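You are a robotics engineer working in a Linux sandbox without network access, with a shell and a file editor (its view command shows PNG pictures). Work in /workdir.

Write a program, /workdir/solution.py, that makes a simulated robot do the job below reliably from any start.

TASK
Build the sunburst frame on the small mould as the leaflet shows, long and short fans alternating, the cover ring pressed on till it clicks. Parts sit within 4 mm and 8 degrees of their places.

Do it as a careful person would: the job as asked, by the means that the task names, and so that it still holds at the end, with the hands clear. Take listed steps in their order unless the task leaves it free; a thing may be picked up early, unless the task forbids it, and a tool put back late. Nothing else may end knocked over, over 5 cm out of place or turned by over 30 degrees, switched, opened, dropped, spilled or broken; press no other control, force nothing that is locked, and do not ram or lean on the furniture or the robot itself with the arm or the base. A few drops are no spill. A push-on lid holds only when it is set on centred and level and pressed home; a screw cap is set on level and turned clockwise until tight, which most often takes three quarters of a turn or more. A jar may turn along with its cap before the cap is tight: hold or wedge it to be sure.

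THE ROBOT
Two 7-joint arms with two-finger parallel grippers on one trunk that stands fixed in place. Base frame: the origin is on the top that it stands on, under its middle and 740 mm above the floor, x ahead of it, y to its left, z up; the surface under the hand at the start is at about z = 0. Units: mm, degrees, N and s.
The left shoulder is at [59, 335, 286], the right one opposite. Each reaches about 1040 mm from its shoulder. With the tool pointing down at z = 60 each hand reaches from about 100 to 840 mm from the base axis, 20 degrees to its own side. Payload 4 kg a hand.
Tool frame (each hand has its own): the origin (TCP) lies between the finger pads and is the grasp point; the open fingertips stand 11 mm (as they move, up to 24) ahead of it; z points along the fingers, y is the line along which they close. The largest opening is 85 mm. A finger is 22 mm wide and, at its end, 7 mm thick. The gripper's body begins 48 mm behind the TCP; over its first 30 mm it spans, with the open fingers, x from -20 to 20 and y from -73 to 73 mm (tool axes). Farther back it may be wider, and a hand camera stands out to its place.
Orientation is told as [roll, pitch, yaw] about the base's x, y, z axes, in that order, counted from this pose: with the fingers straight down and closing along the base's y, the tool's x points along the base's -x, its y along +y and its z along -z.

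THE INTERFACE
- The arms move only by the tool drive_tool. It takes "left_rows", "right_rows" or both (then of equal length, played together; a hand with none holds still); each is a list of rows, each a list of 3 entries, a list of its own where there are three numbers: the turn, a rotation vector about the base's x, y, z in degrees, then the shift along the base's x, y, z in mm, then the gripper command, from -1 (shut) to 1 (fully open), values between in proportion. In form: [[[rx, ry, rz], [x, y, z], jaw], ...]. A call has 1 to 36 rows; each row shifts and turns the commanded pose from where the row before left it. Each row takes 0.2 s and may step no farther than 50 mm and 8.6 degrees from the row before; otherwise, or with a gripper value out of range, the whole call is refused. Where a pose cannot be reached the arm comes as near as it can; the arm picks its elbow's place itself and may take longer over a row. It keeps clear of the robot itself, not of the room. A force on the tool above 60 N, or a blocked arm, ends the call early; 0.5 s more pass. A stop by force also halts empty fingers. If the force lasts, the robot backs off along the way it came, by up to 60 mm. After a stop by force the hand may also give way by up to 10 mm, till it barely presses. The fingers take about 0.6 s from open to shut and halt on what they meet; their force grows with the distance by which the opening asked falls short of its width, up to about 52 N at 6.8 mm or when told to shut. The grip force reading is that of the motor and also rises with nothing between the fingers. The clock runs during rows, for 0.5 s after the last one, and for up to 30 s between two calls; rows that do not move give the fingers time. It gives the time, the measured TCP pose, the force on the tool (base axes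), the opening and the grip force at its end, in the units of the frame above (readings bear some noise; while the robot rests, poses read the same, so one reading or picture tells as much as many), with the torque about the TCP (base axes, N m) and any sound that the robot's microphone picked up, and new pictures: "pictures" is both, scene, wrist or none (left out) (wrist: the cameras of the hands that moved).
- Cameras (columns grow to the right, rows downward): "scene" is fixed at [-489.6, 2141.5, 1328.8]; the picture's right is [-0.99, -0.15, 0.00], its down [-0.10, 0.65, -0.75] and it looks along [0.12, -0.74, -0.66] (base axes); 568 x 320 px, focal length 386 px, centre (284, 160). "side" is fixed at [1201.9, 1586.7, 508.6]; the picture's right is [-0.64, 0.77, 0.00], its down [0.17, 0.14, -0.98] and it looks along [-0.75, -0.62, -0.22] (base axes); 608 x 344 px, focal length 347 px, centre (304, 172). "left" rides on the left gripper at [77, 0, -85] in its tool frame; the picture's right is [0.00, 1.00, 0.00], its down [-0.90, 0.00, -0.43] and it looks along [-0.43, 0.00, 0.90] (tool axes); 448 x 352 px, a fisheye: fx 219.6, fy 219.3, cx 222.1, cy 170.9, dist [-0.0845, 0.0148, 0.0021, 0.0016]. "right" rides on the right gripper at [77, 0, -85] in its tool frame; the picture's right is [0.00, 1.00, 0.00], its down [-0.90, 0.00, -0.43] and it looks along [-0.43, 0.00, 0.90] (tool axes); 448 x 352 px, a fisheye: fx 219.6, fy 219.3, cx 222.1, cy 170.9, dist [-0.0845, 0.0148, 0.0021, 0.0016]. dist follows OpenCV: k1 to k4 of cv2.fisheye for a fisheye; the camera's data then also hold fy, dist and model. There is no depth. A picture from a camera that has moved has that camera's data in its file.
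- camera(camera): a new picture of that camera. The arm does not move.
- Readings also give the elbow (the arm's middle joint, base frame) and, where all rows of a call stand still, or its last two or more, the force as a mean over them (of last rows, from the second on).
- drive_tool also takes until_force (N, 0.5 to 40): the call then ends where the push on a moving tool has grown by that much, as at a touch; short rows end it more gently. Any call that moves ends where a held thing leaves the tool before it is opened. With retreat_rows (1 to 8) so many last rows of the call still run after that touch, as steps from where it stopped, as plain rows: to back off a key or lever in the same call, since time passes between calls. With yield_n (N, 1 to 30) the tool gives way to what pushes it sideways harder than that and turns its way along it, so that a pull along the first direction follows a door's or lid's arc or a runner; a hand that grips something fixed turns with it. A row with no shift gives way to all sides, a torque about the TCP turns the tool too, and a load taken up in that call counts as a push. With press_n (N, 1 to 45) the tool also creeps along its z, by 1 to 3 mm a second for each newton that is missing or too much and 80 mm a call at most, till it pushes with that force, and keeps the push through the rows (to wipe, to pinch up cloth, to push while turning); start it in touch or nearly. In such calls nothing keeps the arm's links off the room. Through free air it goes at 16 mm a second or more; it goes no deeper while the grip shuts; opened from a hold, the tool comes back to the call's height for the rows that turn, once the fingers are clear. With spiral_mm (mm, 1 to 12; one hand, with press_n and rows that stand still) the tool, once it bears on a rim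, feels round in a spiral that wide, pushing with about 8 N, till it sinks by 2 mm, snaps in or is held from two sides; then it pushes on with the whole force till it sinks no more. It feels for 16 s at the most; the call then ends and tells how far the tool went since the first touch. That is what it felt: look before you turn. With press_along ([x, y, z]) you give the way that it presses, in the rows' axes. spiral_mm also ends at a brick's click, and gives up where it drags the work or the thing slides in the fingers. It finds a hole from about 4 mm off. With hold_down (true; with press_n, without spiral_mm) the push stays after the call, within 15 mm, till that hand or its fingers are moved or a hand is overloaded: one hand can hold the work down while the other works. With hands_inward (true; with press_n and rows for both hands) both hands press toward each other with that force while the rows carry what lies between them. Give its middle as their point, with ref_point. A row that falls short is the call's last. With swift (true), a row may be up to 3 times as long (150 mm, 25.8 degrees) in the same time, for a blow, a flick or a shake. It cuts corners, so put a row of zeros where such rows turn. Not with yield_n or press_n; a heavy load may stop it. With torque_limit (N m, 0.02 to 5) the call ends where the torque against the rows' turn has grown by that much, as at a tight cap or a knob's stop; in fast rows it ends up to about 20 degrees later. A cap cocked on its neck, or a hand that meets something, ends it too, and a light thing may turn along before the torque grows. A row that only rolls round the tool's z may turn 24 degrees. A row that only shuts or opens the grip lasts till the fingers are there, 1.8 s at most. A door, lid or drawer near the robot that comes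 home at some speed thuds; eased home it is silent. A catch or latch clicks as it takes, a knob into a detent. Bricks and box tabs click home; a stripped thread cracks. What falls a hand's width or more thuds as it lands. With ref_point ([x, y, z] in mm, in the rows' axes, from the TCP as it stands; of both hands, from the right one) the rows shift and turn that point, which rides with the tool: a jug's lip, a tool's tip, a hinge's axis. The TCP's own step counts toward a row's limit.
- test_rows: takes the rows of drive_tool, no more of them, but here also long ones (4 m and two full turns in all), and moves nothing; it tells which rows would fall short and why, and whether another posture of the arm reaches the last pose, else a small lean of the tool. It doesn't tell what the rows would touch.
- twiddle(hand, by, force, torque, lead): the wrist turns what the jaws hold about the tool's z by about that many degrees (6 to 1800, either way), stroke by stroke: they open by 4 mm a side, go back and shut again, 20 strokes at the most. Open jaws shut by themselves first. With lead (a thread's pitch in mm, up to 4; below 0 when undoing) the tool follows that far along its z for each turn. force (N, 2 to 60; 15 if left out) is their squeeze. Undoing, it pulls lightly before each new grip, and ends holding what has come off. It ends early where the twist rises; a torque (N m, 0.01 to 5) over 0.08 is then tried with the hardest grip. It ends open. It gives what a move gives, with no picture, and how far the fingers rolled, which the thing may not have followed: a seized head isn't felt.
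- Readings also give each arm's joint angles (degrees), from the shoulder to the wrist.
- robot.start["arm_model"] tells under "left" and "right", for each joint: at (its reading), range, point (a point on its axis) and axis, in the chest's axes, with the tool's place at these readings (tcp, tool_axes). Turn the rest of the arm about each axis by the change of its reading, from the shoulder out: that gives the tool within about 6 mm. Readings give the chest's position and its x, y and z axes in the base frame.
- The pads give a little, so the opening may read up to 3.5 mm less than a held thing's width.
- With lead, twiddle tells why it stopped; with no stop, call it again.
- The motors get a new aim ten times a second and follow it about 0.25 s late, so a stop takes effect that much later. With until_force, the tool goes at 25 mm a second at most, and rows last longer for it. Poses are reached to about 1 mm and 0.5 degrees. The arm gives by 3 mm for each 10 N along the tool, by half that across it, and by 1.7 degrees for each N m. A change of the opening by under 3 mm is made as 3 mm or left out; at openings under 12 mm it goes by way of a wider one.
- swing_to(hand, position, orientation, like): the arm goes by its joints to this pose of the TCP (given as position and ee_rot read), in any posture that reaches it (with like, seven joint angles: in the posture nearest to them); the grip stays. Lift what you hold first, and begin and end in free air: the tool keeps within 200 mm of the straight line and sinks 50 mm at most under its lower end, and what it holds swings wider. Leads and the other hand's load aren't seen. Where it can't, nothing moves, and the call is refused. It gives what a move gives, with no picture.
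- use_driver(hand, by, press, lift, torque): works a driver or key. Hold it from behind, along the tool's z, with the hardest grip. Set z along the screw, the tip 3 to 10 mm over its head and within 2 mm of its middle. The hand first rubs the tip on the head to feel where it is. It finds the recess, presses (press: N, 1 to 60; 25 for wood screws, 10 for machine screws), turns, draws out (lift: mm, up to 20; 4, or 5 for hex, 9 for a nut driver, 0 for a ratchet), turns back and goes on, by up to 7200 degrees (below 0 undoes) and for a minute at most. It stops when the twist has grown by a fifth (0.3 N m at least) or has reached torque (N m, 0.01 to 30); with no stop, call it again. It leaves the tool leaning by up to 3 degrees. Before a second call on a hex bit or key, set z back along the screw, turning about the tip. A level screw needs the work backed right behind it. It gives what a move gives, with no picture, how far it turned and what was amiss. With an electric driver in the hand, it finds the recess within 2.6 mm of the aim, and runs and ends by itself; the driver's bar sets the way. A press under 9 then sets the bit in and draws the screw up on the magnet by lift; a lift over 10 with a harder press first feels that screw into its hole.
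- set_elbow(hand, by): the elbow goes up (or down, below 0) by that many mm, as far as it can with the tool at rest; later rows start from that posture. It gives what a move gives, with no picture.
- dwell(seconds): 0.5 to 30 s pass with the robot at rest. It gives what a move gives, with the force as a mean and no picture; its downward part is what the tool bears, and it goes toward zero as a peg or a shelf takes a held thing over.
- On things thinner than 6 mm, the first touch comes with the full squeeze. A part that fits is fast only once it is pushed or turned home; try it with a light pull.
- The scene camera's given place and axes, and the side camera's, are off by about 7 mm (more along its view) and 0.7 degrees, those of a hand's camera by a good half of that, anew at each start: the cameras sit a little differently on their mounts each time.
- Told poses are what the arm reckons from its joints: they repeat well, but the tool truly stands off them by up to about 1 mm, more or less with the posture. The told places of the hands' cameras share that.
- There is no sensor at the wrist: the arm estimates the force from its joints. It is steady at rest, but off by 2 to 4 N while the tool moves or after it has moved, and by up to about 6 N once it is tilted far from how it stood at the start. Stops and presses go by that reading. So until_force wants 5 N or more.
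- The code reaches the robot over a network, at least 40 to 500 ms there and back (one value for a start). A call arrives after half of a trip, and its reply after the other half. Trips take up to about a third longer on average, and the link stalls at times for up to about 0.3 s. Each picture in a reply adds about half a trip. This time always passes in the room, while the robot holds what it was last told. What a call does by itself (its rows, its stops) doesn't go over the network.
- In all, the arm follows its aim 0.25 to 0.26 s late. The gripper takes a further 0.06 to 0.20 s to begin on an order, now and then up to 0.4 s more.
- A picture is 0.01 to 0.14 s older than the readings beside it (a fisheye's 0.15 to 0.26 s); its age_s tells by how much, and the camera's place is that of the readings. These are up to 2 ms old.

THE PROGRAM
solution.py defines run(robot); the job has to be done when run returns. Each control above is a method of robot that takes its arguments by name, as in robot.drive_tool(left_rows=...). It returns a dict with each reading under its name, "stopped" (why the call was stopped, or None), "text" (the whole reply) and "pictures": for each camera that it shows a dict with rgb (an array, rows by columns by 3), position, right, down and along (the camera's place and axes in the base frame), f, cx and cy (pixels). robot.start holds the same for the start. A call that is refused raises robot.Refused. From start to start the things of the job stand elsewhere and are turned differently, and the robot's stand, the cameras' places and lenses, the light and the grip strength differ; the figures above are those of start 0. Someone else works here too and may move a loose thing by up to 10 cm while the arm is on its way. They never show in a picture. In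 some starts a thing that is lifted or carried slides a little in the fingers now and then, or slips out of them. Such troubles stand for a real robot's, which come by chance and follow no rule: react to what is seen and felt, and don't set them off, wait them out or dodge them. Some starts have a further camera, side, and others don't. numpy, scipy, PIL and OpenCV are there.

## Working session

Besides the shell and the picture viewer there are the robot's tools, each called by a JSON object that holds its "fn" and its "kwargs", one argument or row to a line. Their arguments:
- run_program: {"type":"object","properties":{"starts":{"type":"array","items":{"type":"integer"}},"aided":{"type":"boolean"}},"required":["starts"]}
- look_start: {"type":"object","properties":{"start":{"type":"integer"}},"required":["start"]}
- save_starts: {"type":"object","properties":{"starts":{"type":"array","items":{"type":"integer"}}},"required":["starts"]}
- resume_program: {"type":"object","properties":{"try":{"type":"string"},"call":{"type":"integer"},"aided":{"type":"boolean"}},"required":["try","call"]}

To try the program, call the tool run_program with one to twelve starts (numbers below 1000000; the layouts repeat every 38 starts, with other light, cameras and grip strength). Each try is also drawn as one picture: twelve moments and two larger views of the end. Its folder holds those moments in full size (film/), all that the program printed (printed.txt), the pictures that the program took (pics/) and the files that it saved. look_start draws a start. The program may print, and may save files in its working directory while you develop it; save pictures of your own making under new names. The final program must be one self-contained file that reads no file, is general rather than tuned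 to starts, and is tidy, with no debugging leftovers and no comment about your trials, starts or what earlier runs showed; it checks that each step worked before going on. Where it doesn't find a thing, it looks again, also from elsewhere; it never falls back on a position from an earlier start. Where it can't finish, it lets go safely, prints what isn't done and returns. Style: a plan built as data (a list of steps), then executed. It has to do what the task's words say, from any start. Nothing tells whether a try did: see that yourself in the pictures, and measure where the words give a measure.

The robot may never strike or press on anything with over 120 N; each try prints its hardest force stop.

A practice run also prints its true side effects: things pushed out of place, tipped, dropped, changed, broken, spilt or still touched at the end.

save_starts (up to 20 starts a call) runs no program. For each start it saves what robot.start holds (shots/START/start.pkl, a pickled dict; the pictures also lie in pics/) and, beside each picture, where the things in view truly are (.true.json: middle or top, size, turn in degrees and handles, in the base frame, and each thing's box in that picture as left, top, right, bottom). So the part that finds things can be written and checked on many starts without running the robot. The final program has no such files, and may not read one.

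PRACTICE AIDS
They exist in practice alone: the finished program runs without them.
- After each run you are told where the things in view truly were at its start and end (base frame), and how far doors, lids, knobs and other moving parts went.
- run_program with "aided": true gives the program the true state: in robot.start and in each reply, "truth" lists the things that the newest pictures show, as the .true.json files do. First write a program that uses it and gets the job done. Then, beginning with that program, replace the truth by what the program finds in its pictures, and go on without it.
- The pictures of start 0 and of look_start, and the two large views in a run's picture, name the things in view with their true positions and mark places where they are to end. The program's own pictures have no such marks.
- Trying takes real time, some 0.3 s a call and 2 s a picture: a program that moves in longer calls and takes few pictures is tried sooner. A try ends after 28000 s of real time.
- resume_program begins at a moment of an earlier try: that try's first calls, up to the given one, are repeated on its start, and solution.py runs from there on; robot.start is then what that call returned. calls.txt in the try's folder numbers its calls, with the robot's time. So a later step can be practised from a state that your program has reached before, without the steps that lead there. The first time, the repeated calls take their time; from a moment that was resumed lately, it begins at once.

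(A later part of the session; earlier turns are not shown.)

```bash
cd /workdir && cat src/e_builder.py
```

```text
# ---------------------------------------------------------------- the parts and how to hold them

ALLOWED_SHIFT, ALLOWED_TURN = 4.0, 8.0
SLOT = 22.5                     # from one slot of the ring to the next
CLEARANCE = 162.0               # from the mould's axis to just beyond the tips of the long fans
PLAY = 2.8                      # more than the slotted ring can shift on the boss
SAG = 7.3                       # how early a part may touch down, since it sags or slides in the fingers
ANY_HEIGHT = range(1, 92, 7)    # how a part may lie after a mishap
ANY_TILT = (10, 20, 30)


@dataclass(eq=False)
class Kind:
    name: str
    outline: Outline
    rests: tuple                # the heights at which it lies as laid out
    seat: tuple = ()            # its place: distance from the mould's axis, and height
    grips: tuple = ()           # tool poses in the part's frame
    openings: tuple = ()        # to come around it, when shut on it, and to let it go
    distance: float = 115.0     # from how far it is looked at
    in_hand: Outline = None     # its outlines in the fingers and under the cover ring, where those differ
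    covered: Outline = None

    @property
    def is_fan(self):
        return self.outline.period == 360


def wall_grips(radius, height):
    return tuple(hand(radius * heading(a) + height * Z, a + side)
                 for a in np.arange(16) * SLOT for side in (-90, 90))


def fan_kind(name, balance, *shape):
    grips = tuple(hand((x, 0, 11 * abs(np.sin(np.radians(lean))) - 8), 0, lean) @ pose(-fingertip(12) * Z)
                  for x in (balance, balance - 5.5, balance - 11) for lean in (0, -8, 8, -16, 16, -24, 24))
    return Kind(name, fan_outline(*shape), (22, 9), (45.3, 68), grips, (24, 11.9, 19),
                in_hand=fan_outline(*shape, held=True), covered=fan_outline(*shape, hidden=26))


MOULD = Kind("mould", mould_outline(), (57,))
HOOP = Kind("hoop", hoop_outline(), (9,), (0, 54), wall_grips(110.5, 25.5), (40, 12.5, 24), 190)
RING = Kind("slotted ring", ring_outline(), (9,), (0, 57), wall_grips(48.5, 30.5), (48, 28.3, 40), 135)
COVER = Kind("cover ring", cover_outline(), (9,), (0, 70.5), wall_grips(47.5, 29), (54, 36.7, 48), 135)
LONG = fan_kind("long fan", 42.5, 111.2, 17, CREAM, STRAW)
SHORT = fan_kind("short fan", 37.5, 91, 14.8, RED, RED)
KINDS = (MOULD, HOOP, RING, COVER, LONG, SHORT)

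# Points of the table over which the hands search, and how the hand stands to a point (ahead, aside)
# for the three views of a search. Then the views that calibrate a camera (turn, distance, ahead, aside).
STATIONS = [(x, y, 0) for x in (560, 380, 700) for y in (0, 280, -280, 540, -540)]
TRIANGLE = [(-25, -50), (-25, 50), (50, 0)]
CALIBRATION = [(-135, 55, 50, 0), (-70, 170, 20, 50), (0, 55, 40, 30),
               (0, 110, 0, -50), (70, 190, 50, -30), (135, 55, 50, 0)]


def middle(kind, frame):
    return carry(frame, kind.outline.middle)


def levelled(outline, frame):
    return level(carry(frame, outline.middle), yaw_of(frame)) @ pose(-outline.middle)


def is_askew(kind, frame):
    """Whether this is a fan that does not lie level on the rack."""
    return kind.is_fan and (abs(middle(kind, frame)[2] - kind.rests[0]) > 4 or tilt_of(frame) > 4)


def as_gripped(kind, frame):
    """A fan's round stem is gripped from above, however it is rolled."""
    pitch = -np.degrees(np.arcsin(frame[2, 0]))
    return level(frame[:3, 3], yaw_of(frame)) @ pose(turn=pitch * Y) if kind.is_fan else frame


def same(kind, a, b, within):
    """Whether two poses can be those of one part."""
    turned = kind.is_fan and abs(wrap(yaw_of(a) - yaw_of(b))) > 20
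    return norm((middle(kind, a) - middle(kind, b))[:2]) < within and not turned


def measure(outline, frame, views, slack):
    """Fits a part's pose. A part that turns out nearly level is taken to be level."""
    slack = np.array(slack) * [1, 1, 1, 1, 1, outline.period > 0]
    found = fit(outline, frame, views, slack, (5, 3, 2, 1.5))
    if 0.01 < tilt_of(found) < 4:
        found = fit(outline, levelled(outline, found), views, slack * [1, 1, 1, 0, 0, 1], (2, 1.5))
    return found


@dataclass(eq=False)
class Sighting:
    frame: np.ndarray
    worth: float


def best_fit(outline, starts, view, slack):
    """Fits a part from several starting poses; the first one counts unless another is clearly better."""
    fits = [Sighting(frame, support(outline, frame, view))
            for frame in (measure(outline, start, [view], slack) for start in starts)]
    return max(fits, key=lambda found: found.worth + 0.05 * (found is fits[0]))


@dataclass(eq=False)
class Attempt:
    """One go at taking a part."""
    kind: Kind
    frame: np.ndarray
    arm: Arm
    grip: np.ndarray
    rack: int = None    # a fan that lies badly is first laid on this free place, and then taken from there

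    @property
    def tool(self):
        """The hand's pose on the part, with the fingertips clear of what it lies on."""
        tool = as_gripped(self.kind, self.frame) @ self.grip
        return clear_of(shifted(tool, 2 * is_askew(self.kind, self.frame) * Z), 0)


# ---------------------------------------------------------------- the work

class Builder:
    def __init__(self, robot):
        self.arms = {side: Arm(robot, side) for side in ("left", "right")}
        self.arm = self.arms["left"]
        self.sightings = {kind: [] for kind in KINDS}
        self.laid_out = {}      # where the first part of each kind was found
        self.vacant = {kind: [] for kind in KINDS}      # the free places on the rack
        self.centre = None      # the mould's pose, later the slotted ring's, with slot 0 along its x
        self.course = None      # the way that slot 0 is meant to point
        self.placed = set()     # (kind, slot) of the parts seen in their places
        self.attempts = []      # at the part that is being placed
        self.doubted = set()    # the slots for which a fan was taken anew because of how it looked in the fingers
        self.pressed = False

    def use(self, arm):
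        for other in self.arms.values():
            if other is not arm:
                other.park()
        self.arm = arm
        return arm

    def seat(self, kind, slot=0, frame=None):
        """Where a part belongs. A round one keeps the turn that it has in `frame`, as far as it can.
        Fans are centred on the mould rather than on the loose slotted ring, unless the mould has been moved."""
        yaw = yaw_of(self.centre) + slot * SLOT if kind.is_fan or frame is None else yaw_of(frame)
        if kind is RING:
            yaw += wrap(yaw_of(self.centre) - yaw, SLOT)
        centre = self.arm.mould if kind.is_fan and apart(self.arm.mould, self.centre) < PLAY else self.centre
        return at_height(level(centre[:3, 3] + kind.seat[0] * heading(yaw), yaw), kind.seat[1])

    def tried(self, kind, frame):
        """The earlier attempts at a part that lies so."""
        return [old for old in self.attempts if old.kind is kind and same(kind, old.frame, frame, 8)]

    # ------------------------------------------------------------ finding

    def is_loose(self, kind, frame, view):
        """False for a pose inside the mould, and for one that is only a seated fan seen in this view."""
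        if self.centre is None:
            return True
        eye, at = view.camera[:3, 3], middle(kind, frame)
        if at[2] < 45 and norm((at - self.centre[:3, 3])[:2]) < 110:
            return False
        seats = [self.seat(kind, slot) for placed, slot in self.placed if placed is kind]
        return not any(same(kind, shifted(frame, (eye - at) * (seat[2, 3] - at[2]) / (eye[2] - at[2])), seat, 10)
                       for seat in seats)

    def detect(self, kind, views, around, half, heights, tilts=()):
        """The loose parts of a kind around a point. Of several views, two have to show a part."""
        lean = 6 if tilts else 0
        frames = [measure(kind.outline, frame, views, (5, 5, 5, lean, lean, 3))
                  for frame in spot(kind.outline, views, around, half, heights, tilts, 20 if kind.is_fan else 3)]
        return [Sighting(frame, sorted(support(kind.outline, frame, view) for view in views)[-2:][0])
                for frame in frames if self.is_loose(kind, frame, views[0])]

    def remember(self, kind, sightings):
        """Keeps the surest sighting of each part."""
        kept = []
        for sighting in sorted(sightings + self.sightings[kind], key=lambda s: -s.worth):
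            if not any(same(kind, sighting.frame, other.frame, 15) for other in kept):
                kept.append(sighting)
        self.sightings[kind] = kept

    def views_of(self, point, height):
        """Three views of the table around a point."""
        point = np.multiply(point, (1, 1, 0))
        arm = self.use(min(self.arms.values(), key=lambda one: norm(point - one.shoulder) - 150 * (one is self.arm)))
        arm.jaws = 85
        return [arm.look_at(hand(point, 180), height, ahead, aside) for ahead, aside in TRIANGLE]

    def survey(self, sought, station):
        """Looks at the table from high above."""
        views = self.views_of(station, HIGH)
        for kind in KINDS:
            if kind.is_fan or (kind, 0) not in self.placed:
                heights = ANY_HEIGHT if kind is sought and kind in self.laid_out else kind.rests
                self.remember(kind, [Sighting(s.frame, 0.6 * s.worth)
                                     for s in self.detect(kind, views, station, 380, heights)
                                     if s.worth > (0.4 if kind is SHORT else 0.6)])

    def note_strays(self, kind, views, point):
        """Looks for parts that lie anyhow. One that lies where none was known is the next to be taken."""
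        found = [s for s in self.detect(kind, views, point, 130, ANY_HEIGHT, ANY_TILT) if s.worth > 0.55]
        for sighting in found:
            sighting.worth += not any(same(kind, sighting.frame, old.frame, 6) for old in self.sightings[kind])
        self.remember(kind, found)

    def comb(self, kind, slot, point):
        """Looks closely for a part that has gone astray near a point. It may have fallen into its place."""
        views = self.views_of(point, kind.distance + 85)
        if not self.accept(kind, slot, views):
            self.note_strays(kind, views, point)

    def rank(self, kind, slot, sighting):
        """A fan that blocks the slot comes first, then parts that lie on top. A fan that is on the table
        or hard to reach waits till a place on the rack is free."""
        frame, z = sighting.frame, sighting.frame[2, 3]
        blocks = kind.is_fan and same(kind, frame, self.seat(kind, slot), 15)
        waits = kind.is_fan and not self.vacant[kind] and (
            z < 10 or not any(arm.reaches(frame @ kind.grips[0]) for arm in self.arms.values()))
        return sighting.worth + 3 * blocks + max(0, z - 26) / 100 - 0.6 * (waits + len(self.tried(kind, frame)))

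    def candidates(self, kind, slot=0):
        """Gives one sighting after another, and searches the table when they run out."""
        nearest_first = sorted(STATIONS, key=lambda point: norm((point - self.arm.tool[:3, 3])[:2]))
        for station in [None] + (nearest_first if kind in self.laid_out else STATIONS):
            if station:
                self.survey(kind, station)
            for _ in range(12):
                if self.sightings[kind]:
                    best = max(self.sightings[kind], key=lambda sighting: self.rank(kind, slot, sighting))
                    self.sightings[kind].remove(best)
                    yield best.frame
        raise Unfinished(f"no {kind.name} was found")

    def size_up(self, attempt):
        """Looks at a part from above; at a fan that lies askew also from both sides. Gives the views too."""
        kind, guess, arm = attempt.kind, attempt.frame, self.use(attempt.arm)
        aimed = shifted(attempt.tool, middle(kind, guess) - attempt.tool[:3, 3])
        views = [arm.look_at(aimed, kind.distance, 50)]
        seen = self.detect(kind, views, middle(kind, guess), 130, kind.rests)
        starts = [guess] + [s.frame for s in seen if same(kind, s.frame, guess, 15)]
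        part = best_fit(kind.outline, starts, views[0], (5, 5, 3, 2, 2, 3))
        self.remember(kind, [s for s in seen if s.worth > 0.7])
        if part.worth > 0.45 and is_askew(kind, part.frame):
            views += [arm.look_at(aimed, kind.distance, 50, aside) for aside in (-60, 60)]
            seen = self.detect(kind, views, middle(kind, part.frame), 40, ANY_HEIGHT, ANY_TILT)
            part = max((s for s in seen if same(kind, s.frame, part.frame, 20)), key=lambda s: s.worth, default=part)
        return part, views

    def find(self, kind, slot):
        """Finds a loose part, and leaves the open fingers just above it."""
        for guess in self.candidates(kind, slot):
            attempt = self.choose(kind, guess, slot)
            if attempt is None:
                continue
            arm = attempt.arm
            arm.jaws = kind.openings[0]
            part, views = self.size_up(attempt)
            attempt = self.choose(kind, part.frame, slot)
            if part.worth < 0.55 or attempt is None:
                continue
            self.sightings[kind] = [s for s in self.sightings[kind] if not same(kind, s.frame, part.frame, 15)]
            if attempt.arm is not arm:
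                self.remember(kind, [part])
                continue
            cramped = is_askew(kind, part.frame) or len(self.tried(kind, part.frame)) % 2
            arm.jaws = kind.openings[2 if cramped else 0]
            self.attempts.append(attempt)
            arm.travel(shifted(attempt.tool, 35 * Z), 0)
            views.append(arm.look())
            attempt.frame = measure(kind.outline, part.frame, views, (3, 3, 3, 3, 3, 3))
            supports = [support(kind.outline, attempt.frame, view) for view in views]
            if min(supports[-1], max(supports[:-1])) > 0.5:
                self.laid_out.setdefault(kind, attempt.frame)
                return attempt
            self.comb(kind, slot, middle(kind, attempt.frame))
            raise Setback(f"the {kind.name} was not where it had been seen")

    def choose(self, kind, frame, slot):
        """The arm and the grip that best serve both to take the part and to set it down."""
        targets, costs = {None: self.seat(kind, slot, frame)}, {}
        if is_askew(kind, frame) or kind is SHORT and all(old.rack is None for old in self.attempts):
            targets.update(enumerate(self.vacant[kind]))
        for arm, grip, rack in product(self.arms.values(), kind.grips, targets):
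            attempt = Attempt(kind, frame, arm, grip, rack)
            take, put = attempt.tool, targets[rack] @ grip
            if arm.reaches(take) and arm.reaches(put):
                costs[attempt] = self.cost(attempt, take, put)
        return min(costs, key=costs.get, default=None)

    def cost(self, attempt, take, put):
< truncated lines 294-322 >
    # ------------------------------------------------------------ handling

    def holds(self, kind):
        return self.arm.jaws == 0 and abs(self.arm.opening - kind.openings[1]) < 4

    def reach_around(self, attempt):
        """Lowers the open fingers around the part. Where a fan lies close to something, they feel along its
        stem for room; failing that, they rake it aside for the next try: on the table, away from the mat."""
        arm, kind = self.arm, attempt.kind
        along, across, _, origin = as_gripped(kind, attempt.frame)[:3].T
        for shift in (0,) if attempt.rack is None else (0, -9, -18, -26):
            goal = shifted(attempt.tool, shift * along)
            arm.move(*([shifted(arm.aim, 20 * Z)] if shift else []), shifted(goal, 33 * Z))
            arm.feel(goal, 4, 8)
            if arm.is_at(goal):
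                return
        if is_askew(kind, attempt.frame) and arm.tool[2, 3] < 45:
            outward = origin[2] < 11 or len(self.tried(kind, attempt.frame)) % 2
            away = across * np.sign(across @ (origin - self.centre[:3, 3]))
            arm.feel(shifted(goal, (22 if outward else -22) * away), 4, 20)
        raise Setback(f"the fingers did not get around the {kind.name}")

    def take(self, attempt):
        """Grips the part, and lifts it clear and level. Returns its pose in the tool's frame."""
        arm, kind, frame = self.arm, attempt.kind, as_gripped(attempt.kind, attempt.frame)
        self.reach_around(attempt)
        arm.grip(0)
        if not self.holds(kind):
            raise Setback(f"the fingers missed the {kind.name}")
        racked = kind.is_fan and not is_askew(kind, frame)
        held = inv(arm.tool) @ (at_height(frame, kind.rests[0]) if racked else frame)
        if kind.is_fan:
            held[1, 3] = 0      # the fingers have drawn the stem to their middle
        arm.move(shifted(arm.aim, 12 * Z), step=6)
        offsets = carry(frame, kind.outline.point) - self.centre[:3, 3]
        overhung = CLEARANCE - norm(offsets[:, :2], axis=1).min()
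        if overhung > 0 and middle(kind, frame)[2] < 45:
            arm.move(shifted(arm.aim, overhung * heading(bearing(offsets.mean(0)))), step=10)
        if tilt_of(frame) > 1:
            arm.move(at_height(levelled(kind.outline, arm.aim @ held) @ inv(held), LOW + 10), step=15)
        return held

    def in_hand(self, kind, slot, held, view):
        """Looks how the part lies in the fingers, where it may have slid. A round part is measured anew.
        The fingers hide too much of a fan for that: one that has clearly moved has to be taken again."""
        expected = view.tool @ held
        if not kind.is_fan:
            part = best_fit(kind.outline, [expected, shifted(expected, -6 * Z)], view, (2, 2, 2, 1, 1, 2))
            return inv(view.tool) @ part.frame if part.worth > 0.55 else held
        part = best_fit(kind.in_hand, [expected], view, (3, 0.1, 0.5, 0, 1, 0.1))
        if part.worth < 0.55 and not shows_winding(expected, view) and slot not in self.doubted:
            self.doubted.add(slot)
            raise Setback(f"the {kind.name} has slid in the fingers")
        return held

    def put(self, kind, slot, held):
        """Carries the part to its place, sets it down and lets it go. The rings go down till they touch.
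        The loose slotted ring follows a fan that is laid in it: so a fan stops just short of pressing on it,
        and is aimed so that it leads the ring back to the mould's axis and to its course."""
        arm = self.arm
        goal = self.seat(kind, slot, arm.tool @ held) @ inv(held)
        arm.travel(shifted(goal, 30 * Z), step=30)
        for _ in range(2):
            view = arm.look()
            if kind.is_fan:
                self.track(view)
            held = self.in_hand(kind, slot, held, view)
            lead = np.clip(wrap(self.course - yaw_of(self.centre)), -1, 1)
            goal = self.seat(kind, slot + lead / SLOT, arm.tool @ held) @ inv(held)
            if not arm.move(shifted(goal, 28 * Z)) or not self.holds(kind):
                break
            above, step = (0.8, 2.5) if kind.is_fan else (-4, 1.5)
            lowest = clear_of(shifted(goal, above * Z), MOULD.rests[0])
            arm.feel(lowest, step, 6)
            if apart(arm.tool, goal) < 3 and arm.tool[2, 3] < lowest[2, 3] + SAG:
                return self.let_go(kind)
            arm.move(shifted(goal, 30 * Z), step=15)
        raise Setback(f"the {kind.name} did not go into its place")

    def let_go(self, kind):
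        self.arm.grip(kind.openings[2])
        self.arm.move(shifted(self.arm.aim, 20 * Z), step=10)

    def lay_down(self, kind, tool, hang=0.0):
        """Sets the held part down, by touch, with the hand at about this pose. It may `hang` lower."""
        try:
            self.arm.travel(shifted(tool, (30 + hang) * Z), LOW + hang, step=30)
            self.arm.feel(shifted(tool, -4 * Z), 3.5, 6)
        finally:
            self.let_go(kind)

    def lay_on_rack(self, kind, rack, held):
        place = self.vacant[kind].pop(rack)
        self.lay_down(kind, place @ inv(held))
        self.remember(kind, [Sighting(place, 3.0)])

    def recover(self, attempt, slot):
        """After a mishap: puts back what is still held, and looks for the part and at the work."""
        kind, still_held = attempt.kind, self.holds(attempt.kind)
        with suppress(Setback):
            if still_held:
                self.lay_down(kind, attempt.tool, 80 if kind.is_fan else 20)
            else:
                self.let_go(kind)
        self.comb(kind, slot, middle(kind, self.arm.tool @ inv(attempt.grip)))
        if still_held:
            self.audit()

    # ------------------------------------------------------------ checking

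    def sits(self, kind, slot, views):
        """Whether the views show a part of this kind in its place. While that can still be mended,
        the part has to be well inside what is allowed."""
        seat, finished = self.seat(kind, slot), (COVER, 0) in self.placed
        outline = kind.covered if finished and kind.is_fan else kind.outline
        slack = ((1 if finished else 3, 1, 1.5, 1, 1, 1.5) if kind.is_fan else (3, 3, 2, 2, 2, 3))
        found = measure(outline, seat, views, slack)
        off = middle(kind, found) - middle(kind, seat)
        seen = max(support(outline, found, view) for view in views)
        share = 1.0 if finished else 0.75
        return (seen > (0.5 if kind.is_fan or finished else 0.7) and norm(off[:2]) < share * ALLOWED_SHIFT
                and off[2] < 3.5 and norm(turn_of(inv(seat) @ found)) < share * ALLOWED_TURN)

    def accept(self, kind, slot, views):
        """Counts a part as placed if the views show it so."""
        if self.sits(kind, slot, views):
            self.placed.add((kind, slot))
            self.attempts.clear()
            if kind is RING:
                self.centre = self.seat(RING)
                self.track(views[-1])
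        return (kind, slot) in self.placed

    def check(self, kind, slot):
        """Looks at a part that has been set down; if in doubt, also from other sides."""
        arm, views = self.arm, []
        arm.move(shifted(arm.aim, 25 * Z))
        arm.jaws = 60
        for yaw in facing(arm.aim) + np.array([0, 50, -50]):
            views.append(arm.look_at(hand(self.centre[:3, 3], yaw), kind.distance - 10, 85 if kind.is_fan else 50))
            self.track(views[-1])
            if self.accept(kind, slot, views):
                return True
        return False

    def inspect(self):
        """Looks at the work from four sides."""
        arm, views = self.arm, []
        arm.jaws = 85
        for yaw in arm.outward(self.centre) + np.array([45, 135, 225, 315]):
            views.append(arm.look_at(hand(self.centre[:3, 3], yaw), 125, 85))
            self.track(views[-1])
        return views

    # ------------------------------------------------------------ the steps; each does nothing once it is done

    def calibrate(self, side):
        """Finds the mould, and from views of it how this hand's camera sits on its mount."""
        arm = self.arms[side]
        guesses = self.candidates(MOULD) if self.centre is None else iter([self.centre] * 2)
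        while arm.mould is None:
            self.use(arm).park()
            guess = next(guesses, None)
            if guess is None:
                raise Unfinished("the mould could not be measured")
            self.use(arm)
            views = [arm.look_at(hand(guess[:3, 3], arm.outward(guess) + 180 + turn), distance, ahead, aside)
                     for turn, distance, ahead, aside in CALIBRATION]
            mount, frame = calibrate(MOULD.outline, at_height(guess, MOULD.rests[0]), views)
            if np.median([support(MOULD.outline, frame, view) for view in views]) > 0.5:
                arm.mount, arm.mould, self.centre = mount, frame, frame
                self.placed.add((MOULD, 0))

    def number_slots(self):
        """Lets slot 0 point the way in which most of the long fans are laid out."""
        if self.course is not None:
            return
        known = [sighting.frame for sighting in self.sightings[LONG]] or [next(self.candidates(LONG))]
        point = np.median([middle(LONG, frame) for frame in known], 0)
        seen = [s for s in self.detect(LONG, self.views_of(point, 200), point, 130, LONG.rests) if s.worth > 0.7]
        self.remember(LONG, seen)
        yaws = np.array([yaw_of(s.frame) for s in seen] or [yaw_of(frame) for frame in known])
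        self.course = min(yaws, key=lambda yaw: abs(wrap(yaws - yaw)).sum())
        self.centre = level(self.centre[:3, 3], self.course)

    def install(self, kind, slot=0):
        """Brings one part to its place."""
        while (kind, slot) not in self.placed:
            attempt = self.find(kind, slot)
            try:
                held = self.take(attempt)
                if attempt.rack is not None:
                    self.lay_on_rack(kind, attempt.rack, held)
                    continue
                self.put(kind, slot, held)
            except Setback:
                self.recover(attempt, slot)
                raise
            if kind.is_fan and not is_askew(kind, attempt.frame) and attempt.grip is kind.grips[0]:
                self.vacant[kind].append(attempt.frame)
            if not self.check(kind, slot):
                self.comb(kind, slot, middle(kind, self.seat(kind, slot)))
                raise Setback(f"the {kind.name} does not sit in its place")

    def uncover(self):
        """If the cover ring has come to lie loose on the fans, puts it back on the mat."""
        if COVER in self.laid_out and any(s.frame[2, 3] > 25 for s in self.sightings[COVER]):
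            attempt = self.find(COVER, 0)
            home = level(self.laid_out[COVER][:3, 3], yaw_of(attempt.frame))
            try:
                self.take(attempt)
            finally:
                self.lay_down(COVER, home @ attempt.grip)
                self.sightings[COVER] = [Sighting(home, 1.0)]

    def audit(self):
        """Before the cover goes on: fans that have shifted are marked to be set again."""
        if (COVER, 0) in self.placed:
            return
        views = self.inspect()
        wrong = {(kind, slot) for kind, slot in self.placed if kind.is_fan and not self.sits(kind, slot, views)}
        self.placed -= wrong
        for kind in {kind for kind, _ in wrong}:
            self.note_strays(kind, views, self.centre[:3, 3])
        if wrong:
            raise Setback("fans have shifted")

    def press(self):
        """Presses the cover ring down with both open fingers, harder and harder, until it clicks."""
        arm = self.arm
        if self.pressed:
            return
        arm.jaws = 85
        top = hand(self.seat(COVER)[:3, 3] + (19 + fingertip(85)) * Z, facing(arm.aim))
        arm.travel(shifted(top, 12 * Z))
        arm.sounds.clear()
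        arm.feel(shifted(top, -10 * Z), 2, 6)
        if arm.tool[2, 3] < top[2, 3] - 8:
            self.placed.remove((COVER, 0))
            arm.move(shifted(top, 40 * Z))
            raise Setback("the cover ring is not there")
        pushes = [([arm.row()] * 10, {"press_n": force}) for force in (15, 25, 35, 45)]
        for rows, options in pushes + [([arm.row(shift=-Z)] * 18, {})]:
            arm.play(rows, **options)
            self.pressed = any(word in sound for sound in arm.sounds for word in ("snap", "click"))
            if self.pressed:
                break
        arm.aim = arm.tool
        arm.play(arm.rows([shifted(top, 40 * Z)], 10))
        arm.aim = arm.tool
        if not self.pressed:
            arm.travel(shifted(top, 60 * Z) @ pose(turn=90 * Z))
            raise Setback("the cover ring did not click")

    def confirm(self):
        """Measures all that shows of the finished frame against the mould."""
        views = self.inspect()
        self.centre = measure(MOULD.outline, self.centre, views, (3, 3, 0, 0, 0, 0))
        wrong = [kind.name + (f" in slot {slot}" if kind.is_fan else "") for kind, slot in self.placed
                 if kind not in (MOULD, RING) and not self.sits(kind, slot, views)]
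        if wrong:
            raise Unfinished("out of place: " + ", ".join(sorted(wrong)))


# ---------------------------------------------------------------- the plan

RETRIES = 6
PLAN = [
    ("measure the mould with the left hand", Builder.calibrate, "left"),
    ("measure the mould with the right hand", Builder.calibrate, "right"),
    ("number the slots", Builder.number_slots),
    ("lay the hoop on the mould", Builder.install, HOOP),
    ("set the slotted ring over the boss", Builder.install, RING),
    *[(f"lay a long fan in slot {slot}", Builder.install, LONG, slot) for slot in range(0, 16, 2)],
    *[(f"lay a short fan in slot {slot}", Builder.install, SHORT, slot) for slot in range(1, 16, 2)],
    ("keep the fans uncovered", Builder.uncover),
    ("check the fans", Builder.audit),
    ("set the cover ring on", Builder.install, COVER),
    ("press the cover ring till it clicks", Builder.press),
    ("check the frame", Builder.confirm),
]


def run(robot):
    """Works through the plan. After a setback it takes up the first step that is not done."""
    builder, setbacks, number = Builder(robot), Counter(), 0
    try:
        while number < len(PLAN):
            _, action, *arguments = PLAN[number]
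            try:
                action(builder, *arguments)
                number += 1
            except Setback as setback:
                setbacks[number] += 1
                if setbacks[number] > RETRIES:
                    raise Unfinished(setback) from setback
                number = 0
        print("The sunburst frame is built.")
    except Unfinished as reason:
        print(f"Stopped: {reason}. Not done:", "; ".join(step[0] for step in PLAN[number:]))
    for arm in builder.arms.values():
        with suppress(Setback):
            arm.park()
```

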